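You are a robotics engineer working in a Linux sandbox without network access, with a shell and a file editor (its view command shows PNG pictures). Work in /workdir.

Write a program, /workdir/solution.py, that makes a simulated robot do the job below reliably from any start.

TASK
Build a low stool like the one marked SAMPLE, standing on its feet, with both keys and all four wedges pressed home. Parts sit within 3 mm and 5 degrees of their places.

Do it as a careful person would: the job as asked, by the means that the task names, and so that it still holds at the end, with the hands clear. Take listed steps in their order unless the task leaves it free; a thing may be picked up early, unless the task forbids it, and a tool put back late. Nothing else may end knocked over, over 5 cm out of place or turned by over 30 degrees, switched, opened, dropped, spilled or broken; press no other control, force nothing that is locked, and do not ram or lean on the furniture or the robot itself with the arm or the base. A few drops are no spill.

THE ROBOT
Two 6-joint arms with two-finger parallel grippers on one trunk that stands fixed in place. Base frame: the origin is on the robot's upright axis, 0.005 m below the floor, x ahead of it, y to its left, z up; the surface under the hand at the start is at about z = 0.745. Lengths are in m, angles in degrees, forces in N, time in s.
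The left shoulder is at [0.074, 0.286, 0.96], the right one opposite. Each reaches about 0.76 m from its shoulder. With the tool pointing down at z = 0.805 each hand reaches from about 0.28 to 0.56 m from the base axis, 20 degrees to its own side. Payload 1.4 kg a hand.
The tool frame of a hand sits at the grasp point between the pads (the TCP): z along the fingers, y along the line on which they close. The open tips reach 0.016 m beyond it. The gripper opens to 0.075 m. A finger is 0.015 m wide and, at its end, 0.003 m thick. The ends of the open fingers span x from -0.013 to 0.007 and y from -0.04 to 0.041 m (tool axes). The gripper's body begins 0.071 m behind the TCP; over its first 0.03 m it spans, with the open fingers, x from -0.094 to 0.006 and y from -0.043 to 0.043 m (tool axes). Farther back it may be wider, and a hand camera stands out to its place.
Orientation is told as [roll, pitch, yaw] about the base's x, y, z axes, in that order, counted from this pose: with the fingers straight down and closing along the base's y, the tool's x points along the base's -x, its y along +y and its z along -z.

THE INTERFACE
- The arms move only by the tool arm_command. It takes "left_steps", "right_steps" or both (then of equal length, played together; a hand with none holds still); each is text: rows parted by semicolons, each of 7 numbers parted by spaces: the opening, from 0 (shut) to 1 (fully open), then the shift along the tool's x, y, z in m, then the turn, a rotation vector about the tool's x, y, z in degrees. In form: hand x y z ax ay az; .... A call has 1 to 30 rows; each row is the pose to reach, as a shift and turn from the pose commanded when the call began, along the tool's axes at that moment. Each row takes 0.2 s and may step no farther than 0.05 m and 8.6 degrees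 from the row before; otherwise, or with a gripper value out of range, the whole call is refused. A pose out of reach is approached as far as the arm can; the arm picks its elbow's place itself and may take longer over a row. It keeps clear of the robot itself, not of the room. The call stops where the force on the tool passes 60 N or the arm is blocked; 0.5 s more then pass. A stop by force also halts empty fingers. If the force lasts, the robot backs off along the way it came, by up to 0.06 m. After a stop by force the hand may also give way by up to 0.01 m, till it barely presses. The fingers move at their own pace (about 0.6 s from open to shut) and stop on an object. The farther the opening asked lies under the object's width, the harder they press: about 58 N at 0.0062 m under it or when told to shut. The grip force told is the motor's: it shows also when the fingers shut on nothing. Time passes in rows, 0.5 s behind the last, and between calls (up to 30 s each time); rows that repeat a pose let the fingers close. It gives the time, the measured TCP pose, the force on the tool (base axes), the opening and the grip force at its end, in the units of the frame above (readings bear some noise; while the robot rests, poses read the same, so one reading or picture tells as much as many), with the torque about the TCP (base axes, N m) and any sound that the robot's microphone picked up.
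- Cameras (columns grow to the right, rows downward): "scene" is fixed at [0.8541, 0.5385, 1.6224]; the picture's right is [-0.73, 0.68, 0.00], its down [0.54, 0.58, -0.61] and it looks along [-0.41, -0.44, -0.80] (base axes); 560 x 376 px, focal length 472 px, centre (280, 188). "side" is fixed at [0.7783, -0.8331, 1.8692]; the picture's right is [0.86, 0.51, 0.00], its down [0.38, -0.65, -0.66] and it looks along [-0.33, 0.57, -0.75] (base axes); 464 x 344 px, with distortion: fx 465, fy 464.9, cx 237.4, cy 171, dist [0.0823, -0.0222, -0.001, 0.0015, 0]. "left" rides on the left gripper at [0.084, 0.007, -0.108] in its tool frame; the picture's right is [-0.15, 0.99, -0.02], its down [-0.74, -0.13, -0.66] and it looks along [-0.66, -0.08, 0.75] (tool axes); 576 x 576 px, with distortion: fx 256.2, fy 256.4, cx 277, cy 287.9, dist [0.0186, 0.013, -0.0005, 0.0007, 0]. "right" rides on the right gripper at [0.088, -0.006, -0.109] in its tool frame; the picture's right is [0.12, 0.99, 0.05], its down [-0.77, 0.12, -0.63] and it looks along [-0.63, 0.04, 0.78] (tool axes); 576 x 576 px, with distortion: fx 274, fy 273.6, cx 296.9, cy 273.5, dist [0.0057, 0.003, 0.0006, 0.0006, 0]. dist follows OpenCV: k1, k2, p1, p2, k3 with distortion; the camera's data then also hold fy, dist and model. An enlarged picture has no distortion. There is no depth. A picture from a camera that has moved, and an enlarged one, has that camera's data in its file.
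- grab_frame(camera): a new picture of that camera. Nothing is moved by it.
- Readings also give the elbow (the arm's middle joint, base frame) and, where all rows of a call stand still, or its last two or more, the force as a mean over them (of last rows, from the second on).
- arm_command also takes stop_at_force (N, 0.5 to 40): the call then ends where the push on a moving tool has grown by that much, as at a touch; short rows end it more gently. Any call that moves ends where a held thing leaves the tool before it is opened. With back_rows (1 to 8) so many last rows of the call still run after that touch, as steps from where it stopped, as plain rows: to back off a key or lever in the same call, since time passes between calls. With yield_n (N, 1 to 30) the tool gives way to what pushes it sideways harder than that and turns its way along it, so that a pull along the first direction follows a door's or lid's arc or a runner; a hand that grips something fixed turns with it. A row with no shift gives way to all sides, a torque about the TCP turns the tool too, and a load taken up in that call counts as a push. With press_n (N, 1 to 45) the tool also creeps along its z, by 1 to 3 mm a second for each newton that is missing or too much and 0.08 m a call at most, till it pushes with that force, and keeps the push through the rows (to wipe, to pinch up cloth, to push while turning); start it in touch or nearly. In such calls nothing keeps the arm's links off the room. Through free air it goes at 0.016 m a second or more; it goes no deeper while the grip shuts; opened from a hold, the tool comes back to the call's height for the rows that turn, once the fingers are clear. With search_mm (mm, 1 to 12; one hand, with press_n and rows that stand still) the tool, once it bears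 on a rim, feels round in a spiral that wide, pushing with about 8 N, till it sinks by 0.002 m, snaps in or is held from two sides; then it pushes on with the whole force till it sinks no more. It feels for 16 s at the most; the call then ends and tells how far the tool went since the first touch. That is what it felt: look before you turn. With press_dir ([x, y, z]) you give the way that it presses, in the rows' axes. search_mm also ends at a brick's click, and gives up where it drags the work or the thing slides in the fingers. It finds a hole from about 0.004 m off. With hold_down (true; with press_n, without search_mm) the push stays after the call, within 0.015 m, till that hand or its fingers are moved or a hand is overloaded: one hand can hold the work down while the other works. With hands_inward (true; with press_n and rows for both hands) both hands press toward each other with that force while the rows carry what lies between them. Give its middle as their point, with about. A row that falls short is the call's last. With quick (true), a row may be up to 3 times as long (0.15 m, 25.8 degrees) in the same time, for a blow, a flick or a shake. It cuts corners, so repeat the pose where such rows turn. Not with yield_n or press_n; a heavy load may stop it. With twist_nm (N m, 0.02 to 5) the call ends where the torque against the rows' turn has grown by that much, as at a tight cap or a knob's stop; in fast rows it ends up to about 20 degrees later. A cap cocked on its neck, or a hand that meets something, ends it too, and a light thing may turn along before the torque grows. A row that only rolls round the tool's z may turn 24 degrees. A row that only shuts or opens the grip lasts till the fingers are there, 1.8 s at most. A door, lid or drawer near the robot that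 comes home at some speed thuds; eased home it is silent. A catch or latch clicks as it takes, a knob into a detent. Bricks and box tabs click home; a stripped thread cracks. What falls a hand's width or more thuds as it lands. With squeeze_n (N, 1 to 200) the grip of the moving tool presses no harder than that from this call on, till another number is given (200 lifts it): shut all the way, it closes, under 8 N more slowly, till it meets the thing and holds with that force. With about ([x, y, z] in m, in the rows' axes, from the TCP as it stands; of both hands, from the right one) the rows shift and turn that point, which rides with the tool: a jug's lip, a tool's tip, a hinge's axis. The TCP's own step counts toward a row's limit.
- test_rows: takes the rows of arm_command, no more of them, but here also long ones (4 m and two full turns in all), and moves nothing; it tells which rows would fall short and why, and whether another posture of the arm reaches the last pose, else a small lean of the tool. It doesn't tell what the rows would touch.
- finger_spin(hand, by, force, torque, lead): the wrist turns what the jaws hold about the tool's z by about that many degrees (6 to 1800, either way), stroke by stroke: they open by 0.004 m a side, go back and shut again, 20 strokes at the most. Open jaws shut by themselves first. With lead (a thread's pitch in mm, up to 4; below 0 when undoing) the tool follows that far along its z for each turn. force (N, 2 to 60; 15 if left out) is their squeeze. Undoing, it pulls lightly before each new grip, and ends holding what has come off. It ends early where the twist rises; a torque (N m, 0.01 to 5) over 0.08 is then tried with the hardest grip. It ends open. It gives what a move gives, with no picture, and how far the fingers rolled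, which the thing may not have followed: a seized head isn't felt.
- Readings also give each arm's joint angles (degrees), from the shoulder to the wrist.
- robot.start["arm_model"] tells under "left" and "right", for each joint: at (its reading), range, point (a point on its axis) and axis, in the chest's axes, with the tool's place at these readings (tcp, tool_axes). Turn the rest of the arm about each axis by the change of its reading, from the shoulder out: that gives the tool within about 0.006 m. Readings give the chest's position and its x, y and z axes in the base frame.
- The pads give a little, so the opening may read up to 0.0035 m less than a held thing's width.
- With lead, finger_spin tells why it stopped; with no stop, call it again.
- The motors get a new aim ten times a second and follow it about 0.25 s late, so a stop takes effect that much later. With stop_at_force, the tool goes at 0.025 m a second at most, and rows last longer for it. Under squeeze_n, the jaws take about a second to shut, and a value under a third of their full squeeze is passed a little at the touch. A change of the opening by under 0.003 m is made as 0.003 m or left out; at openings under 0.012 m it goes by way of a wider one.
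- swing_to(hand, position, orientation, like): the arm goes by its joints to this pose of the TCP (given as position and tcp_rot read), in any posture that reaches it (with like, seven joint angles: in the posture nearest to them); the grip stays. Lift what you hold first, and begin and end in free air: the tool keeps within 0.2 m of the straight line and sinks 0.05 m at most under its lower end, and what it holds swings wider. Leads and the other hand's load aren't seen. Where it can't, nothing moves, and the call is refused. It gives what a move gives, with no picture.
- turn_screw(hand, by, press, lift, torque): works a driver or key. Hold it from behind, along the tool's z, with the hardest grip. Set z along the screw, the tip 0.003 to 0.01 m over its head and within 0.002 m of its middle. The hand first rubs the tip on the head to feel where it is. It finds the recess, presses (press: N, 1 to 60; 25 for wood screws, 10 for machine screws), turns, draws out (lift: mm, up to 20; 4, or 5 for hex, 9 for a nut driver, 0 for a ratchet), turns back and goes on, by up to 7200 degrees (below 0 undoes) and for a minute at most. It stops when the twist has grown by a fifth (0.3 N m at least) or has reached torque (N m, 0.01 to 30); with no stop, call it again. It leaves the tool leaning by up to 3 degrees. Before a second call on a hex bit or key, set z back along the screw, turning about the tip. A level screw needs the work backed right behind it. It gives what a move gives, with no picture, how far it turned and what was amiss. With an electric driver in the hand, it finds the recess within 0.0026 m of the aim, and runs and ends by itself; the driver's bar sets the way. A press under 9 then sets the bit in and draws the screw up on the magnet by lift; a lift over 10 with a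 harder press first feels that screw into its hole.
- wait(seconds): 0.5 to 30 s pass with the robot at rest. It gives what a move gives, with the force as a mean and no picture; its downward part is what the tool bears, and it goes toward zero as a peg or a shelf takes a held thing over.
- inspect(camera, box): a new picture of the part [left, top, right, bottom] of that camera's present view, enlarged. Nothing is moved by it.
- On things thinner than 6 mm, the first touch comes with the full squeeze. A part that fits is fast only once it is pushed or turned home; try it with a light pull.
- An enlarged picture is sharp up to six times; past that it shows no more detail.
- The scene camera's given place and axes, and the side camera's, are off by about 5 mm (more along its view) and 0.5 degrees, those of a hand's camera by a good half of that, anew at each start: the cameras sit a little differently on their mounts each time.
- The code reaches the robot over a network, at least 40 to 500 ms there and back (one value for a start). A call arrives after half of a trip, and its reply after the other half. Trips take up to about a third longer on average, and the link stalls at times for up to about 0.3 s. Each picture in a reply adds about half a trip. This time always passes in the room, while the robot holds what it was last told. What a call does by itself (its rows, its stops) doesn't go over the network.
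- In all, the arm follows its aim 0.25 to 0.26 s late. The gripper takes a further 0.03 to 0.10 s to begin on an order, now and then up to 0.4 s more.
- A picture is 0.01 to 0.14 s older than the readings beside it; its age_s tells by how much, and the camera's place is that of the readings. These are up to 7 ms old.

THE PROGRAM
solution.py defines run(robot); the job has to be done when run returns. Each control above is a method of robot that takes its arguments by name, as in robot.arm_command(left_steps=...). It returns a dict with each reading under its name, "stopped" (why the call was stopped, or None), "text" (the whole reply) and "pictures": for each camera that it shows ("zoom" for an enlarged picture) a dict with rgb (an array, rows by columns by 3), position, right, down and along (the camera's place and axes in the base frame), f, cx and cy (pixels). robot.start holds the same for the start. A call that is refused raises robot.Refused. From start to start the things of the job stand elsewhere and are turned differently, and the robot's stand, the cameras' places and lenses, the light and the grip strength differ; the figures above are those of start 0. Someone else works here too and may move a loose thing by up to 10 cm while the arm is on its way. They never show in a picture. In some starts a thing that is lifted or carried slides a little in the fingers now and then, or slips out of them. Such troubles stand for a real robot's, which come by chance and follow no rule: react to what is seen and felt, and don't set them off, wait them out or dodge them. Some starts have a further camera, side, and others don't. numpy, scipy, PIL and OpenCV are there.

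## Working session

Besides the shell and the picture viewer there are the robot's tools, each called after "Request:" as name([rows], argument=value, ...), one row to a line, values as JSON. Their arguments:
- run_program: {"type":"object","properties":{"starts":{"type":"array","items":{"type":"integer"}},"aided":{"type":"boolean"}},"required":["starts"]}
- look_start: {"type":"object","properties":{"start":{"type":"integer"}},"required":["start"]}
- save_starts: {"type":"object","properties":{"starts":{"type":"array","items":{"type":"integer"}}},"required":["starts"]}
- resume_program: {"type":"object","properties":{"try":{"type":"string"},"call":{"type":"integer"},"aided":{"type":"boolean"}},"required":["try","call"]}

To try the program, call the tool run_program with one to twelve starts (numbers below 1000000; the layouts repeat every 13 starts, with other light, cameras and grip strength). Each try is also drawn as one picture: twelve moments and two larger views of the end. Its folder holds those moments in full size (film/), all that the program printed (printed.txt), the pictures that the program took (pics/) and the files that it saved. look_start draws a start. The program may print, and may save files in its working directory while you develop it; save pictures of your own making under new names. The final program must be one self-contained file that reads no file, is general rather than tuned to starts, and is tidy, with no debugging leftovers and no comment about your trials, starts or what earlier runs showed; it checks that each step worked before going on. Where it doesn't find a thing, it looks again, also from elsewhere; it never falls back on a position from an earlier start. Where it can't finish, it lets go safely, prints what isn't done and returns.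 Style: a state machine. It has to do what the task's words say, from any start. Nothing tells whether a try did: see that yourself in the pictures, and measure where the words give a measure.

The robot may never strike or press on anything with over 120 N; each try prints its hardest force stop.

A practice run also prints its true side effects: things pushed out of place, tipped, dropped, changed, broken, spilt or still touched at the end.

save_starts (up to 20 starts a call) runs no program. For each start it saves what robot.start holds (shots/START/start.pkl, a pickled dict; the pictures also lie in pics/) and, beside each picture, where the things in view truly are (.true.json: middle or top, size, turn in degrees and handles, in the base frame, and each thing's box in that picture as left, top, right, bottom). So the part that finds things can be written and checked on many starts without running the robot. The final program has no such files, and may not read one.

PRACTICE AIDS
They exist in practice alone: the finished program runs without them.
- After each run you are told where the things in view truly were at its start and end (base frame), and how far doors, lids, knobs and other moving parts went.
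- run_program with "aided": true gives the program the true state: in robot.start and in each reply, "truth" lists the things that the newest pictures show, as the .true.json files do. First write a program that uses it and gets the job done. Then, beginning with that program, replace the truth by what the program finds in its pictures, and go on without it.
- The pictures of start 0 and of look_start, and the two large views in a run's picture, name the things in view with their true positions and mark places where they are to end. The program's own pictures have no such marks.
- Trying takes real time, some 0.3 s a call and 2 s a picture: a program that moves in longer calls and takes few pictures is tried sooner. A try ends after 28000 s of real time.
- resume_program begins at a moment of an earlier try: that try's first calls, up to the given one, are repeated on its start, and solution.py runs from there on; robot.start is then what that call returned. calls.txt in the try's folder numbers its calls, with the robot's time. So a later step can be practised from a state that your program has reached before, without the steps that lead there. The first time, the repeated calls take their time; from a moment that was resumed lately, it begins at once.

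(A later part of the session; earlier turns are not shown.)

```bash
cd /workdir && cat src/e_arm.py src/f_rig.py
```

```text
# ----------------------------------------------------------------------------
# The arms. The left one is the mirror image of the right one.
# ----------------------------------------------------------------------------

JOINT_LIMITS = np.array([[-148, 173], [-88, 118], [2, 175], [-88, 88], [2, 178], [-118, 118]], float)
JOINT_AXES = (Z, Y, Y, Y, X, Y)
JOINT_PLACES = np.array([(0.06, -0.3, 0.96), (0.02, 0, 0), (0, 0, 0.264), (-0.06, 0, 0.245), (0, 0, 0.074), (0, 0, 0)])
FLANGE = pose((0.044, 0.1663, 0), np.array([[1, 0, 0], [0, 0, 1], [0, -1, 0]], float))
MIRROR = np.diag([1.0, -1.0, 1.0, 1.0])
FULL_OPENING = 0.075
# How far a joint trails its command through friction, and the link its motor through play (degrees).
FRICTION = np.array([0.08, 0.24, 0.08, 0.42, 0.52, 0.55])
BACKLASH = np.array([0.14, 0.08, 0.04, 0.09, 0.17, 0.17])
STIFFNESS = np.array([360.0, 360.0, 370.0, 21.0, 21.0, 21.0])
FLEX = 4000.0  # newtons per metre by which the links bend beyond what the motors read
WANDER = np.array([0.1, 0.12, 0.12, 0.2, 0.15, 0.15])


def joint_frames(hand, q):
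    """The frames behind the six joints, then the tool's."""
    frames, T = [], np.eye(4)
    for place, (i, j), angle in zip(JOINT_PLACES, ((0, 1), (2, 0), (2, 0), (2, 0), (1, 2), (2, 0)), np.radians(q)):
        step = pose(place)
        step[i, i] = step[j, j] = math.cos(angle)
        step[j, i], step[i, j] = math.sin(angle), -math.sin(angle)
        T = T @ step
        frames.append(T)
    frames = np.array(frames + [T @ FLANGE])
    return MIRROR @ frames @ MIRROR if hand == "left" else frames


def forward(hand, q):
    return joint_frames(hand, q)[-1]


def jacobian(hand, q, point):
    """Shift of a point on the tool (m) and turn of the tool (rad) per radian of each joint."""
    frames = joint_frames(hand, q)
    axes = np.array([T[:3, :3] @ (axis * (-1, 1, -1) if hand == "left" else axis) for T, axis in zip(frames, JOINT_AXES)])
    return np.hstack([np.cross(axes, point - frames[:6, :3, 3]), axes]).T


def inverse(hand, T):
    """The elbow-up joint angles for a tool pose or a stack of them, whatever the limits; NaN beyond the arm's length."""
    if hand == "left":
        T = MIRROR @ T @ MIRROR
    x_axis, z_axis = T[..., :3, 0], T[..., :3, 2]
    wx, wy, wz = np.moveaxis(T[..., :3, 3] - 0.044 * x_axis - 0.1663 * z_axis - JOINT_PLACES[0], -1, 0)
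    swing = np.arctan2(wy, wx)
    c, s = np.cos(swing), np.sin(swing)
    (xo, xs), (zo, zs) = ((c * v[..., 0] + s * v[..., 1], c * v[..., 1] - s * v[..., 0]) for v in (x_axis, z_axis))
    side = np.arccos(np.clip(zs, -1, 1))
    pitch = np.arctan2(zo, z_axis[..., 2]) % (2 * math.pi)
    c, s = np.cos(pitch), np.sin(pitch)
    roll = np.arctan2(xs * np.sin(side) - (s * xo + c * x_axis[..., 2]) * zs, c * xo - s * x_axis[..., 2])
    out, up = np.hypot(wx, wy) - 0.02 - 0.074 * s, wz - 0.074 * c
    upper, fore = 0.264, math.hypot(0.06, 0.245)
    cosine = (out * out + up * up - upper * upper - fore * fore) / (2 * upper * fore)
    bend = np.arccos(np.where(np.abs(cosine) > 1, np.nan, cosine))
    shoulder = np.arctan2(out, up) - np.arctan2(fore * np.sin(bend), upper + fore * cosine)
    elbow = bend + math.atan2(0.06, 0.245)
    return np.degrees(np.stack([swing, shoulder, elbow, pitch - shoulder - elbow, side, roll], -1))


def leeway(q):
    """Degrees to the nearest joint limit, the stretched elbow and a folded wrist counting as limits."""
    limits = np.minimum(q - JOINT_LIMITS[:, 0], JOINT_LIMITS[:, 1] - q).min(-1)
    result = np.minimum(limits, np.minimum((q[..., 2] - 28) / 2, 68 - np.abs(q[..., 4] - 90)))
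    return np.where(np.isnan(result), -99.0, result)


def strain(hand, T):
    """A cost for tool poses that grows toward the arm's limits and is infinite close to them."""
    room = leeway(inverse(hand, T))
    return np.where(room > 3.5, 30 / np.maximum(room, 1) ** 1.5, np.inf)


def tool_pose(p, yaw=0.0, tilt=0.0, roll=0.0):
    """Fingers down, turned by yaw, then leaning forward by tilt and sideways by roll."""
    return pose(p, rot(Z, yaw) @ rot(Y, -tilt) @ rot(X, roll) @ DOWN)


class Arm:
    """One arm: where it truly is, learnt from its camera, and commands that allow for its friction."""

    def __init__(self, robot, scene, hand):
        self.scene, self.hand, self.side = scene, hand, 1 if hand == "left" else -1
        self.errors = scene.reserve(np.radians([1.2, 1.2, 1.5, 1.8, 2.0, 2.2]))
        self.wander = scene.reserve(np.radians(WANDER))
        self.tool = scene.add(Node(hand + " tool", None, np.eye(4)))
        self.tool.slot = np.r_[self.errors, self.wander]
        self.mount = inv(self.read_pose(robot.start)) @ camera_pose(robot.start["pictures"][hand])
        self.camera = scene.add(Node(hand, self.tool, self.mount), 3.0, 0.35)
        self.palm = scene.add(Node(hand + " palm", self.tool, np.eye(4), palm_shape(self.mount), "robot"))
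        self.fingers = [scene.add(Node(hand + " finger", self.tool, np.eye(4), finger_shape(side), "robot"))
                        for side in (1, -1)]
        self.links = [scene.add(Node(hand + " link", None, np.eye(4), shape, "robot")) for shape in link_shapes()]
        self.q = np.delete(np.array(robot.start[hand + "_joint angles"], float), 2)
        self.lean, self.lead = np.zeros(6), np.zeros(6)
        self.aim = self.q.copy()
        self.grip, self.width, self.force = 1.0, FULL_OPENING, np.zeros(3)
        self.load, self.gripped = None, 0.0
        self.sense(robot.start)

    def read_pose(self, reply):
        turn = Rotation.from_euler("xyz", reply[self.hand + "_tcp_rot"], degrees=True).as_matrix()
        return pose(reply[self.hand + "_position"], turn @ DOWN)

    def sense(self, reply):
        self.width = reply[self.hand + "_width"]
        self.force = np.array(reply.get(self.hand + "_mean force", reply[self.hand + "_ft_force"]), float)
        q = inverse(self.hand, self.read_pose(reply))
        listed = np.delete(np.array(reply[self.hand + "_joint angles"], float), 2)
        self.locate(q if np.abs(q - listed).max() < 0.5 else listed)

    def sense_picture(self, data):
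        """A hand's picture carries a newer reading of that hand."""
        q = inverse(self.hand, camera_pose(data) @ inv(self.mount))
        if np.abs(q - self.q).max() < 3:
            self.locate(q)

    def locate(self, q):
        """Pose the arm's nodes from read joint angles; what has moved is known less well."""
        scene = self.scene
        keep = np.exp(-np.abs(q - self.q) / 3.0 - 0.02)
        scene.values = scene.values.copy()
        scene.values[self.wander] *= keep
        scene.cov[self.wander, :] *= keep[:, None]
        scene.cov[:, self.wander] *= keep
        scene.cov[self.wander, self.wander] += (1 - keep ** 2) * np.radians(WANDER) ** 2
        self.q = q
        true = q + self.error()
        frames = joint_frames(self.hand, true)
        T = self.tool.T = frames[-1]
        local = np.kron(np.eye(2), T[:3, :3].T) @ jacobian(self.hand, true, T[:3, 3])
        self.tool.basis = np.hstack([local, local])
        for link, frame in zip(self.links, frames[1:4]):
            link.T = frame
        gap = self.width if self.load is None else self.gripped
        for finger, side in zip(self.fingers, (1, -1)):
            finger.T = pose((0, side * gap / 2, 0))

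    def error(self, lean=None):
        """True joint angles less read ones."""
        values = self.scene.values
        return np.degrees(values[self.errors] + values[self.wander]) - BACKLASH * (self.lean if lean is None else lean)

    def joints(self):
        return self.q + self.error()

    def trim(self, gain=1.0):
        """At rest in free air: correct the reckoned command by the reading."""
        self.aim = self.aim + gain * (self.q + FRICTION * self.lean - self.aim)

    def yielding(self, force, point):
        """The angles by which the command must lead the joints for a point of the tool to push with a force."""
        return np.degrees(jacobian(self.hand, self.joints(), point)[:3].T @ force / STIFFNESS)

    def hand_bodies(self, tools, opening):
        """The hand's solids at a stack of tool poses, each with the extra room that it should get."""
        for finger, side in zip(self.fingers, (1, -1)):
            yield Solid(finger.shape, 1.0, tools @ pose((0, side * opening / 2, 0))), 0.0
        yield Solid(self.palm.shape, 1.0, tools), 0.003

    def bodies(self, path, opening, carried=()):
        """The same for the whole arm and its load along a path of joint angles."""
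        frames = np.array([joint_frames(self.hand, q) for q in path])
        yield from self.hand_bodies(frames[:, -1], opening)
        for shape, size, T in carried:
            yield Solid(shape, size, frames[:, -1] @ T), 0.0
        for index, link in enumerate(self.links):
            yield Solid(link.shape, 1.0, frames[:, index + 1]), 0.008

    def solids(self, q, opening):
        return [Solid(shape, size, T[0]) for (shape, size, T), _ in self.bodies([q], opening)]

    def rows(self, path, leads=()):
        """Rows that take the true joints along a path, the command leading them by some angles."""
        last, at = self.aim, self.joints()
        rows = []
        for q, self.lead in itertools.zip_longest(path, leads, fillvalue=np.zeros(6)):
            self.lean = np.clip(self.lean + (q - at) / (0.25 * FRICTION), -1, 1)
            at = q
            aim = q - self.error() + FRICTION * self.lean + self.lead
            aim = np.clip(aim, JOINT_LIMITS[:, 0] + 0.3, JOINT_LIMITS[:, 1] - 0.3)
            rows += [(step, self.lean) for step in self._steps(last, aim)]
            last = aim
        return rows

    def _steps(self, start, goal):
        """Joint angles from start to goal, close enough together for a row each."""
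        for count in itertools.count(int(np.abs(goal - start).max() / 9.0) + 1):
            steps = np.linspace(start, goal, count + 1)
            tools = [forward(self.hand, q) for q in steps]
            if all(distance(A, B) < 0.045 and angle_between(A, B) < 7.8 for A, B in zip(tools, tools[1:])):
                return steps[1:]

    def text(self, rows):
        origin = inv(forward(self.hand, self.aim))
        steps = [origin @ forward(self.hand, aim) for aim, _ in rows]
        return "; ".join(" ".join("%.6f" % v for v in (self.grip, *T[:3, 3], *np.degrees(rotvec(T)))) for T in steps)


# ----------------------------------------------------------------------------
# The robot as a whole: looking, and moving without touching what it shouldn't
# ----------------------------------------------------------------------------


TOUCH = 10.0  # an upward force beyond what the joints' friction makes up


class Setback(Exception):
    """A step didn't go as planned; the job takes stock and tries again."""


def straight(hand, A, B, step):
    """Joint angles along the straight way from one tool pose to another, or None if it leaves the reach."""
    count = int(max(distance(A, B), angle_between(A, B) * 0.004) / step) + 1
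    path = inverse(hand, np.array([blend(A, B, t) for t in np.arange(1, count + 1) / count]))
    return path if leeway(path).min() > -2 else None


def between(hand, start, goal, step=0.015):
    """Evenly spaced joint angles from start to goal."""
    span = np.abs(goal - start) @ np.radians([0.55, 0.5, 0.4, 0.3, 0.25, 0.15])
    return np.linspace(start, goal, int(span / step) + 2)[1:]


def displaced(hand, q, shift):
    """Joint angles that shift the tool, leaning it outward if its reach calls for that."""
    frames = joint_frames(hand, q)
    axis = np.cross(unit((frames[-1, :3, 3] - frames[0, :3, 3]) * (1, 1, 0)), Z)
    for tilt in (0, 15, 30, 45):
        moved = inverse(hand, pose(frames[-1, :3, 3] + shift, rot(axis, tilt) @ frames[-1, :3, :3]))
        if leeway(moved) > 2:
            return moved
    return q


class Rig:
    def __init__(self, robot):
        self.robot = robot
        self.scene = Scene(0.96, 0.03)
        self.bench = self.scene.add(Node("bench", None, pose((0, 0, 0.74))), (0.001, 0.001, 10), 0.001)
        self.arms = {hand: Arm(robot, self.scene, hand) for hand in HANDS}
        self.cameras = {hand: arm.camera for hand, arm in self.arms.items()}
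        for name, data in robot.start["pictures"].items():
            if name not in HANDS:
                self.cameras[name] = self.scene.add(Node(name, None, camera_pose(data)), (5, 5, 8), 0.5)
        self.fixed_cameras = [name for name in self.cameras if name not in HANDS]
        self.trunk = Solid(trunk_shape(), 1.0, np.eye(4))
        self.random = np.random.default_rng(1)
        self.heard = ""

    # -- looking -------------------------------------------------------------

    def picture(self, name, point=None, span=0.1):
        """A view from a camera; with a point, enlarged to show a span around it."""
        if point is None:
            data = self.robot.grab_frame(camera=name)["pictures"][name]
        else:
            lens = self.robot.start["pictures"][name]
            size = np.array(lens["rgb"].shape[1::-1])
            x, y, depth = apply(inv(self.cameras[name].world()), point)
            depth = max(depth, 0.03)
            half = size / 2 * np.clip(span * lens["f"] / depth / size.min(), 1 / 6, 0.95)
            middle = np.clip((lens["cx"] + lens["f"] * x / depth, lens["cy"] + lens["f"] * y / depth), half, size - half)
            corners = [int(v) for v in (*(middle - half), *(middle + half))]
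            data = self.robot.inspect(camera=name, box=corners)["pictures"]["zoom"]
        if name in self.arms:
            self.arms[name].sense_picture(data)
        return View(data, self.cameras[name])

    def sees(self, name, point, span):
        """Whether a camera has a view of what lies round a point, with no arm in the way."""
        view = View(self.robot.start["pictures"][name], self.cameras[name])
        around = point + span / 5 * np.vstack([np.eye(3), -np.eye(3)])
        local = apply(inv(view.camera.world()), around)
        pixels = view.project(local)
        return np.sum(view.inside(pixels, 5) & (local[:, 2] > 0.03) & (self.scene.cast(view, pixels)[0] > local[:, 2] - span / 2)) >= 2

    def fit(self, views, suspects=(), loosen=None):
        """Fit the scene to some views; a suspect is taken to have moved only if that clearly suits them better."""
        scene = self.scene
        before, prior = scene.snapshot(), scene.cov.copy()
        report = scene.fit(views)
        for node in suspects:
            share, weight = report.get(node, (1, 0))
            if share < 0.93:
                after, cov = scene.snapshot(), scene.cov
                scene.restore(before)
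                scene.cov = prior.copy()
                loosen(node)
                wider = scene.cov.copy()
                other = scene.fit(views)
                if DEBUG: DEBUG.moved(self,node,report,other,after)
                if other.get(node, (0, 0))[0] > share + 0.04 + 1.5 / weight:
                    report, prior = other, wider
                else:
                    scene.restore(after)
                    scene.cov = cov
        for arm in self.arms.values():
            arm.locate(arm.q)
        return report

    # -- room ----------------------------------------------------------------

    def floor(self):
        return self.bench.T[2, 3]

    def things(self, without=()):
        """The solids of all things that no hand carries, but for some."""
        away = set(without) | {arm.tool for arm in self.arms.values()}
        return [self.scene.solid(node) for node in self.scene.nodes
                if node.shape is not None and node.stuff != "robot" and away.isdisjoint(node.chain())]

    def carried(self, arm):
        """The solids that ride with a hand, in its tool's axes."""
        return [self.scene.solid(node, inv(arm.tool.T) @ node.world()) for node in self.scene.nodes
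                if node.tracked and arm.tool in node.chain()]

    def partner(self, arm):
        """The solids of the other arm and of what it carries."""
        other = self.arms["left" if arm.hand == "right" else "right"]
        loads = [Solid(shape, size, other.tool.T @ T) for shape, size, T in self.carried(other)]
        return other.solids(other.joints(), other.width) + loads

    def room(self, arm, path, opening, obstacles, carried=(), limit=0.02):
        """The gap between an arm and the obstacles, the bench and the trunk at each of some joint angles."""
        result = np.full(len(path), limit)
        for body, extra in arm.bodies(path, opening, carried):
            others = obstacles if body.shape is arm.links[0].shape else obstacles + [self.trunk]
            gaps = np.minimum(clearances(body, others, limit + extra), heights(body) - self.floor())
            result = np.minimum(result, gaps - extra)
        return result

    def route(self, arm, goal):
        """Joint angles that lead an arm freely to a goal, or None."""
        hand, start = arm.hand, arm.joints()
        obstacles, carried = self.things() + self.partner(arm), self.carried(arm)
        opening = arm.gripped if arm.load else max(arm.width, arm.grip * FULL_OPENING)
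        ends = [forward(hand, q) for q in (start, goal)]
        at_ends = self.room(arm, [start, goal], opening, obstacles, carried, 0.03)

        def is_free(a, b, margin):
            path = between(hand, a, b)
            for part in (path[2::5], path):
                tools = [forward(hand, q) for q in part]
                need = np.min([[gap - 0.002 + 0.15 * distance(T, end) for T in tools] for gap, end in zip(at_ends, ends)], axis=0)
                if len(part) and np.any(self.room(arm, part, opening, obstacles, carried, margin) < np.minimum(need, margin) - 1e-6):
                    return False
            return True

        for margin in (0.025, 0.012):
            for level in min(T[2, 3] for T in ends) + np.array([0, 0.04, 0.08, 0.12, 0.17, 0.22, 0.28]):
                stops = [displaced(hand, q, (level - T[2, 3]) * Z) for q, T in zip((start, goal), ends) if level > T[2, 3]]
                legs = sorted(itertools.pairwise([start, *stops, goal]), key=lambda leg: -np.abs(leg[1] - leg[0]).sum())
                if all(is_free(a, b, margin) for a, b in legs):
                    return stops + [goal]
            shifts = self.random.normal((0, 0, 0.07), (0.06, 0.06, 0.05), (24, 3))
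            exits = [[far for far in (displaced(hand, q, shift) for shift in shifts) if is_free(q, far, margin)] or [q]
                     for q in (start, goal)]
            for attempt in range(50):
                first, last = (self.random.choice(options) for options in exits)
                middle = (first + last) / 2 + (attempt > 20) * self.random.normal((0, -20, 5, 0, 0, 0), (15, 15, 20, 20, 10, 30))
                if leeway(middle) > 2 and is_free(first, middle, margin) and is_free(middle, last, margin):
                    return [first, middle, last, goal]
        return None

    # -- moving --------------------------------------------------------------

    def sense(self, reply):
        self.heard += str(reply.get("heard", ""))
        for arm in self.arms.values():
            arm.sense(reply)

    def play(self, plans, hold=0, **options):
        """Send each arm's rows, then hold the last ones; a stop on the way is a setback."""
        count = max(map(len, plans.values())) + hold
        for first in range(0, count, 30):
            span = range(first, min(first + 30, count))
            parts = {arm: [rows[min(i, len(rows) - 1)] for i in span] for arm, rows in plans.items()}
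            reply = self.robot.arm_command(**{arm.hand + "_steps": arm.text(rows) for arm, rows in parts.items()}, **options)
            self.sense(reply)
            for arm, rows in parts.items():
                arm.aim, arm.lean = (arm.q, 0 * arm.lean) if reply["stopped"] else rows[-1]
            if reply["stopped"]:
                raise Setback(reply["stopped"])

    def travel(self, arm, T):
        """Take a tool through free air to a pose."""
        goal = inverse(arm.hand, T)
        stops = self.route(arm, goal) if leeway(goal) > 0 else None
        if stops is None:
            raise Setback("no free way for the %s arm" % arm.hand)
        self.play({arm: arm.rows([q for stop in stops for q in (stop, stop)])}, 2)
        arm.trim(0.8)

    def line(self, arm, poses, step, leads=()):
        """Rows that take a tool straight through some poses."""
        legs = [straight(arm.hand, A, B, step) for A, B in zip([arm.tool.T, *poses], poses)]
        if any(leg is None for leg in legs):
            raise Setback("a pose is beyond the %s arm's reach" % arm.hand)
        leads = itertools.pairwise([arm.lead, *(leads or np.zeros((len(legs), 6)))])
        return arm.rows(np.vstack(legs), np.vstack([np.linspace(*pair, len(leg) + 1)[1:] for pair, leg in zip(leads, legs)]))

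    def glide(self, arm, *poses, step=0.012, leads=()):
        self.play({arm: self.line(arm, poses, step, leads)}, 2)

    def glide_both(self, goals, step):
        """Move both tools straight to their poses, each with a lead, arriving together."""
        plans = {arm: self.line(arm, [T], step, [lead]) for arm, (T, lead) in goals.items()}
        count = max(map(len, plans.values()))
        self.play({arm: [rows[i * len(rows) // count] for i in range(count)] for arm, rows in plans.items()}, 2)

    def settle(self, arm, T, tolerance, points=None, tries=4):
        """In free air, repeat a move till the tool, or what it brings to some points, is within a tolerance."""
        points = np.atleast_2d(T[:3, 3] if points is None else points)
        for attempt in range(tries):
            if arm.force[2] > TOUCH:
                raise Setback("the %s hand bears on something" % arm.hand)
            arm.trim(1 / (attempt + 1.6))
            miss = np.linalg.norm(apply(arm.tool.T @ inv(T), points) - points, axis=1).max()
            if miss < tolerance and angle_between(arm.tool.T, T) < 0.8:
                return
            self.glide(arm, T)

    def sink(self, arm, point, level, limit):
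        """Bear down step by step, not sideways, to a height of the tool or up to a force; return the height reached."""
        start, idle, force = arm.tool.T, arm.force[2], 0.0
        for _ in range(20):
            reached = arm.tool.T[2, 3] + force / FLEX
            if force > limit or reached < level + 0.0005:
                break
            depth = start[2, 3] - arm.tool.T[2, 3] + np.clip(0.6 * (reached - level), 0.001, 0.005)
            self.glide(arm, lifted(start, -depth), step=0.002, leads=[arm.yielding(-force * Z, point)])
            force = max(arm.force[2] - idle, 0.0)
            if DEBUG: print('      sink left %.1f force %s'%(1000*(arm.tool.T[2, 3]+force/FLEX-level),arm.force),'side',(arm.tool.T-start)[:2,3]*1000)
        return reached

    def press(self, arm, point, forces):
        """Push straight down with one force after the other till something snaps home; tell whether it did."""
        start, self.heard = arm.tool.T, ""
        for force in forces:
            self.glide(arm, lifted(start, arm.tool.T[2, 3] - start[2, 3]), step=0.002, leads=[arm.yielding(-force * Z, point)])
            if DEBUG: print('      press %d force %s'%(force,arm.force),'moved',(arm.tool.T-start)[:3,3]*1000)
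            if "snap" in self.heard or arm.force[2] > max(forces):
                break
        return "snap" in self.heard

    def relax(self, arm):
        """Take the load off a tool without moving it."""
        for rebound in (0.35, 0.0):
            goal = arm.q + rebound * (arm.q - arm.aim)
            self.play({arm: [(aim, 0 * arm.lean) for aim in np.linspace(arm.aim, goal, 5)[1:]]}, 2)
        arm.lead = np.zeros(6)

    def set_grip(self, arm, opening, hold=3):
        arm.grip = min(1.0, opening / FULL_OPENING)
        self.play({arm: [(arm.aim, arm.lean)]}, hold)
```

```bash
cd /workdir && cat src/g_find.py src/i_skill.py
```

```text
# ----------------------------------------------------------------------------
# Finding things
# ----------------------------------------------------------------------------

# Where the racks hold their parts, in millimetres from the rack's middle on the bench.
RACKED = {"end rack": [("end", (x, 0, 22)) for x in (-40, 40)],
          "key rack": [("key", (x, 27.5, 4)) for x in (-25, 35)] + [("wedge", (x, -27.5, 8)) for x in (-72, -24, 24, 72)]}
KEY_RACK_PLACE = (15.5, -164, 0)
LOOSE = ("board", "board", "stretcher", "foot", "foot")
# The ways in which a part may lie, upright first.
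RESTS = {"foot": [np.eye(3), rot(Y, 90), rot(Y, 180)], "board": [np.eye(3)], "stretcher": [np.eye(3), rot(X, 90)],
         "end": [rot(Y, 90)], "key": [rot(X, 90), rot(Y, 93.6)], "wedge": [rot(X, 94.7)]}
WORK_AREA = np.array([(0.15, -0.8), (1.15, 0.9)])
ON_BENCH = (8, 8, 0.01), (0.01, 0.01, 4)

Outline = collections.namedtuple("Outline", "T inner ring")


def scattered(points, count):
    """Some of the points, as far apart as they come."""
    chosen, gaps = [0], np.full(len(points), np.inf)
    while len(chosen) < min(count, len(points)):
        gaps = np.minimum(gaps, np.linalg.norm(points - points[chosen[-1]], axis=1))
        chosen.append(int(gaps.argmax()))
    return points[chosen]


def make_outline(shape, scale, rest):
    """How a shape lies over the origin, with points within it and pairs of points of which one is seen beside it."""
    corners = shape.corners @ rest.T * scale
    low, high = corners.min(0), corners.max(0)
    T = pose(-np.r_[(low + high)[:2] / 2, low[2]], rest)
    points = np.random.default_rng(0).uniform(shape.low, shape.high, (6000, 3))
    inner = apply(T, scattered(points[shape.gap(points) < -min(0.003, shape.radius / 20)], 60) * scale)
    x, y = (high - low)[:2] / 2 + min(0.008, shape.radius / 5)
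    border = np.vstack([np.linspace(a, b, 40) for a, b in itertools.pairwise([(x, y), (-x, y), (-x, -y), (x, -y), (x, y)])])
    ring = scattered(border, 32)
    return Outline(T, inner, np.array([np.column_stack([ring, np.full(len(ring), z)]) for z in (0, (high - low)[2])]))


class Finder:
    """Finds things by their outline in wood colour, then tests each find by its edges."""

    def __init__(self, rig):
        self.rig, self.scene = rig, rig.scene
        self.sample = self._add("sample", rig.bench)
        self.end_rack, self.key_rack = (self._add(kind, rig.bench) for kind in RACKED)
        self.parts = [self._add(kind, rig.bench) for kind in LOOSE]
        for rack in (self.end_rack, self.key_rack):
            self.parts += [self._add(kind, rack, place) for kind, place in RACKED[rack.kind]]

    def _add(self, kind, parent, place=(0, 0, 0)):
        T = pose(np.array(place) * self.scene.scale / 1000)
        return self.scene.add(Node(kind, parent, T, None, "rack" if kind in RACKED else "wood"), (1.5, 1.5, 0.5), 1)

    def show(self, root, present):
        for node in self.scene.family(root):
            node.shape = SHAPES[node.kind] if present else None

    def guesses(self, node, view, timber, area, upright):
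        """First poses for a thing on the bench, as (score, pose)."""
        scale = self.scene.scale
        if node is self.key_rack:
            beside = pose(np.array(KEY_RACK_PLACE) * scale / 1000)
            return [(1.0, self.end_rack.T @ flip @ beside) for flip in (np.eye(4), HALF_TURN) if self.end_rack.shape]
        shape = SHAPES["racked ends" if node is self.end_rack else node.kind]
        rests = [np.eye(3)] if upright else RESTS[node.kind]
        return [guess for rest in rests for guess in self.sweep(view, timber, make_outline(shape, scale, rest), area,
                                                               180 if upright or node.kind in LOOSE else 360)]

    def trial(self, view, node, T):
        """How well a thing fits a view from a first pose on, and the scene's poses with it."""
        scene = self.scene
        before, cov = scene.snapshot(), scene.cov.copy()
        scene.reset(node, self.rig.bench, T, *ON_BENCH, np.eye(4))
        self.show(node, True)
        report = scene.fit([view])
        shares, weights = np.array([report.get(member, (0, 0)) for member in scene.family(node)]).T
        after = scene.snapshot()
        self.show(node, False)
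        scene.restore(before)
        scene.cov = cov
        return shares @ np.sqrt(weights) / (np.sqrt(weights).sum() + 1), after

    def find(self, nodes, view, area=WORK_AREA, upright=True):
        """Look for things in a view, the best fit first, and pose those that are found."""
        while True:
            missing = {node.kind: node for node in nodes if node.shape is None}
            if not missing:
                return
            timber = self.timber(view)
            guesses = [(*guess, node) for node in missing.values() for guess in self.guesses(node, view, timber, area, upright)]
            best = (0.5, None, None)
            for _, T, node in sorted(guesses, key=lambda guess: -guess[0])[:6]:
                best = max(best, (*self.trial(view, node, T), node), key=lambda option: option[0])
                if DEBUG>1: print('   ',node.kind,round(_,2),T[:2,3].round(3),round(yaw_of(T)),'best',round(best[0],2))
                if best[0] > 0.7:
                    break
            _, poses, node = best
            if node is None:
                return
            self.scene.restore(poses)
            self.scene.reset(node, self.rig.bench, node.T, (4, 4, 0.01), (0.01, 0.01, 2), np.eye(4))
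            self.show(node, True)

    def near_edge(self, views):
        """The bench's edge toward the robot, as a pose on it whose y axis points inward. The racks stand square to it."""
        frame = self.key_rack.world() @ pose(SHAPES["key rack"].low * self.scene.scale * Y)
        along, inward = np.meshgrid(np.arange(-0.8, 0.1, 0.01), np.arange(0, -0.13, -0.002))
        points = apply(frame, np.dstack([along, inward, 0 * along]))
        steps = []
        for view in views:
            pixels = view.project(apply(inv(view.camera.world()), points))
            free = view.inside(pixels, 8) & (self.scene.cast(view, pixels.reshape(-1, 2))[1] < 0).reshape(along.shape)
            colour = cv2.blur(lookup(view.colour, pixels), (1, 5))[:, free.all(0)] if free.all(0).any() else None
            if colour is not None:
                steps.append(np.linalg.norm(colour[6:] - colour[:-6], axis=2) / (colour[3:-3, :, 0] + 30))
        if not steps:
            return frame
        profile = np.minimum(np.hstack(steps), 0.3).mean(1)
        if DEBUG>1: print((profile*100).round().astype(int))
        first = np.flatnonzero(profile > 0.85 * profile.max())[0]
        return frame @ pose(inward[first + 3, 0] * Y) if profile.max() > 1.5 * np.median(profile) else frame

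    def timber(self, view):
        """A picture that is 1 on wood, -1 off it and 0 where a known thing is in the way."""
        known = np.zeros(view.rgb.shape[:2], np.uint8)
        back = inv(view.camera.world())
        for node in self.scene.nodes:
            for piece in node.shape.pieces if node.shape else ():
                points = apply(back @ node.world(), piece * self.scene.size_of(node))
                if points[:, 2].min() > 0.02:
                    cv2.fillConvexPoly(known, cv2.convexHull(view.project(points).round().astype(np.int32)), 1)
        known = cv2.dilate(known, np.ones((3, 3), np.uint8)) | (view.border == 0)
        bench = view.project(apply(back, self._grid(WORK_AREA, 0.01)))
        column, row = bench[view.inside(bench)].astype(int).T
        levels = view.wood[row, column][known[row, column] == 0]
        level = np.percentile(levels, 35) if len(levels) else np.inf
        result = np.clip((cv2.GaussianBlur(view.wood, (0, 0), 1.0) - level - 0.42) / 0.2, -1, 1) * (1 - known)
        return result.astype(np.float32)

    def _grid(self, area, step):
        x, y = np.meshgrid(*(np.arange(low, high, step) for low, high in area.T))
        return np.column_stack([x.ravel(), y.ravel(), np.full(x.size, self.rig.floor())])

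    def sweep(self, view, timber, outline, area, turn):
        """The likeliest poses on the bench for an outline, as (score, pose)."""
        back = inv(view.camera.world()).astype(np.float32)

        def shade(spots, points):
            local = apply(back, spots).astype(np.float32)[:, None] + (points @ back[:3, :3].T).astype(np.float32)
            return lookup(timber, view.project(local))

        def rate(spots, yaw):
            R = rot(Z, yaw)
            inner = shade(spots, outline.inner @ R.T)
            ring = np.minimum(*(shade(spots, level @ R.T) for level in outline.ring))
            return sum(values.sum(1) / (np.abs(values).sum(1) + 0.25 * values.shape[1]) for values in (inner, -ring)) / 1.6

        step = np.clip(np.ptp(outline.inner[:, :2], axis=0).min() / 3, 0.004, 0.012)
        spots = self._grid(area, step)
        core = outline.inner[np.argsort(np.linalg.norm(outline.inner[:, :2], axis=1))[:30:4]]
        spots = spots[shade(spots, core).max(1) > 0.5]
        if not len(spots):
            return []
        yaws = np.arange(0, turn, np.clip(np.degrees(1.3 * step / np.abs(outline.inner[:, :2]).max()), 4, 12))
        scores = np.array([rate(spots, yaw) for yaw in yaws])
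        found = []
        while len(found) < 3 and scores.max() > 0.3:
            turn_index, spot = np.unravel_index(scores.argmax(), scores.shape)
            found.append((scores.max(), flat_pose(*spots[spot] - self.rig.floor() * Z, yaws[turn_index]) @ outline.T))
            near = np.linalg.norm(spots - spots[spot], axis=1) < 3.5 * step
            scores[np.ix_(np.abs(wrap(yaws - yaws[turn_index], turn)) < 20, near)] = -1
        return found


# ----------------------------------------------------------------------------
# Handling parts
# ----------------------------------------------------------------------------

WORLD = np.eye(4)
HOVER = 0.045


class Hands:
    """Taking, carrying and releasing parts, with a look before and after each."""

    def __init__(self, rig):
        self.rig, self.scene = rig, rig.scene
        self.towed = {}

    def mm(self, x, y, z):
        """A shift in the stool's millimetres."""
        return pose(np.array([x, y, z]) * self.scene.scale / 1000)

    def middle(self, node):
        return apply(node.world(), node.shape.middle * self.scene.scale)

    # -- looking -------------------------------------------------------------

    def unsettle(self, node, millimetres):
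        """Allow that a thing has slid in the fingers, or on what it stands on."""
        holder = next((arm for arm in self.rig.arms.values() if arm.load is node), None)
        if holder:
            self.scene.loosen(node, millimetres * np.array([1, 0.05, 1]), millimetres * np.array([0.1, 1.4, 0.1]), holder.tool.T)
        else:
            self.scene.loosen(node, millimetres * np.array([1, 1, 0]), millimetres * np.array([0, 0, 0.5]), WORLD)

    def follow(self):
        """A foot goes where the end that stands in it goes."""
        for foot, end in self.towed.items():
            T = end.world()
            self.scene.reset(foot, self.rig.bench, flat_pose(*T[:2, 3], 0, yaw_of(T)), (1, 1, 0), (0, 0, 1))

    def shove(self, node):
        """Allow that a thing, with all that it is built into, has been shifted well."""
        root = next(link for link in node.chain() if link.parent.parent is None)
        self.unsettle(root, 6)
        if root is not node:
            self.scene.loosen(node, 1.5, 1.5)

    def watch(self, arms, subjects=(), point=None, span=0.15):
        """Look with some hands, and closely round a point with all cameras; the subjects must show where expected."""
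        rig = self.rig
        views = [rig.picture(arm.hand) for arm in arms]
        if point is not None:
            views += [rig.picture(name, point, span) for name, camera in rig.cameras.items()
                      if distance(camera.world(), pose(point)) > 1.1 * span and rig.sees(name, point, span)]
        self.follow()
        report = rig.fit(views, subjects, self.shove)
        if DEBUG: DEBUG.looked(self, views, report, subjects)
        for node in subjects:
            share, weight = report.get(node, (1, 0))
            if (share * weight + 3) / (weight + 3) < 0.5:
                raise Setback("the %s isn't where it should be" % node.kind)
        return report

    def examine(self, arm, part, subjects=()):
        """Look at a part with one hand; at a small one also closely."""
        small = part.shape.radius < 0.05
        return self.watch([arm], [part, *subjects], self.middle(part) if small else None, 0.1)

    # -- moving --------------------------------------------------------------

    def rest(self, arm, turn=45):
        """Put an empty hand up and aside, looking toward the middle of the bench."""
        T = tool_pose((0.29, 0.34 * arm.side, 1.02), -turn * arm.side, 15)
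        if distance(arm.tool.T, T) > 0.04 or angle_between(arm.tool.T, T) > 10:
            self.rig.travel(arm, T)

    def make_room(self, arm):
        for other in self.rig.arms.values():
            if other is not arm and other.load is None:
                self.rest(other)

    @staticmethod
    def tool_for(arm, T):
        """The tool's pose that gives its load a pose."""
        return T @ inv(arm.load.T)

    def bring(self, arm, *poses, step=0.012, forces=()):
        """Take a load straight through some poses, its origin exerting a force at each."""
        leads = [arm.yielding(force, T[:3, 3]) for force, T in zip(forces, poses)]
        self.rig.glide(arm, *[self.tool_for(arm, T) for T in poses], step=step, leads=leads)

    def carry(self, arm, T, subjects=()):
        """Take a load through free air to a pose, and see how it sits in the fingers there."""
        self.rig.travel(arm, self.tool_for(arm, T))
        self.unsettle(arm.load, 0.4)
        self.examine(arm, arm.load, subjects)

    def line_up(self, arm, goal, subjects, mouths, helpers=()):
        """Bring a load before the mouths of its joints, as closely as looking again allows; the goal is a function."""
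        mouths = np.atleast_2d(mouths)
        self.bring(arm, goal())
        self.unsettle(arm.load, 0.3)
        self.watch([arm, *helpers], [arm.load, *subjects], mouths.mean(0), 0.12 + np.ptp(mouths, axis=0).max())
        self.rig.settle(arm, self.tool_for(arm, goal()), 0.0014, mouths)

    # -- taking and releasing ------------------------------------------------

    def take(self, part, plan):
        """Come down on a part and shut the fingers on it."""
        rig, arm = self.rig, plan.arm

        def target(height):
            return lifted(part.world() @ plan.flip @ plan.grasp, height)

        self.make_room(arm)
        arm.grip = plan.opening / FULL_OPENING
        rig.travel(arm, target(HOVER))
        if part.parent is rig.bench:
            self.unsettle(part, 5)
        if part not in self.watch([arm], [part]):
            raise Setback("the %s is out of sight" % part.kind)
        rig.glide(arm, target(0.014))
        self.watch([arm], [part])
        arm.trim(0.5)
        rig.glide(arm, target(0), step=0.006)
        rig.settle(arm, target(0), 0.002, tries=3)
        rig.set_grip(arm, 0, 5)
        if abs(arm.width + 0.0007 - plan.width) > 0.0025:
            rig.set_grip(arm, plan.opening)
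            raise Setback("the fingers didn't shut squarely on the %s" % part.kind)
        self.attach(arm, part, inv(arm.tool.T) @ part.world() @ plan.flip, plan.width)

    def attach(self, arm, part, T, width):
        """The pads square and centre the part that they hold."""
        axis = np.abs(T[1, :3]).argmax()
        R = turned(np.cross(T[:3, axis] * np.sign(T[1, axis]), Y)) @ T[:3, :3]
        pinched = apply(inv(T), PAD) * (1 - np.eye(3)[axis])
        self.scene.reset(part, arm.tool, pose(PAD - R @ pinched, R), (1.2, 0.5, 1.2), (0.4, 2, 0.4), arm.tool.T)
        arm.load, arm.gripped = part, width
        arm.locate(arm.q)

    def fetch(self, part, plan):
        """Take a part and lift it clear."""
        self.take(part, plan)
        self.rig.glide(plan.arm, lifted(plan.arm.tool.T, HOVER))
        plan.arm.trim(0.7)
        self.examine(plan.arm, part)

    def release(self, arm, parent, T, millimetres, degrees, slack=0.014):
        """Open the fingers; the part is then expected at a pose against a new parent."""
        part = arm.load
        self.rig.set_grip(arm, arm.gripped + slack)
        arm.load = None
        self.scene.reset(part, parent, T, millimetres, degrees)
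        arm.locate(arm.q)

    def withdraw(self, arm, height=HOVER):
        """Raise an empty hand, on a slant where that gives it more room."""
        rig, T = self.rig, arm.tool.T
        obstacles = rig.things() + rig.partner(arm)

        def goal(slant):
            return shifted(T, height * (Z + slant * np.cross(T[:3, 1], Z)))

        def merit(slant):
            path = straight(arm.hand, T, goal(slant), height / 6)
            gaps = [-1] if path is None else rig.room(arm, path, arm.width, obstacles)
            return min(gaps) + np.mean(gaps) - 0.002 * abs(slant)

        rig.glide(arm, goal(max((0, -0.4, 0.4, -0.9, 0.9), key=merit)))
        arm.trim(0.7)

    def put_down(self, arm, T):
        """Set a load on the bench and let go."""
        rig, part = self.rig, arm.load
        level = lifted(T, -heights(self.scene.solid(part, T[None]))[0])
        self.carry(arm, lifted(rig.bench.T @ level, 0.04))
        self.bring(arm, lifted(rig.bench.T @ level, 0.006))
        rig.settle(arm, self.tool_for(arm, lifted(rig.bench.T @ level, 0.006)), 0.002, tries=3)
        self.bring(arm, lifted(rig.bench.T @ level, -0.002), step=0.004)
        self.release(arm, rig.bench, level, 0.01, 0.01)
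        self.unsettle(part, 3)
        self.withdraw(arm)
        self.watch([arm], [part])
```

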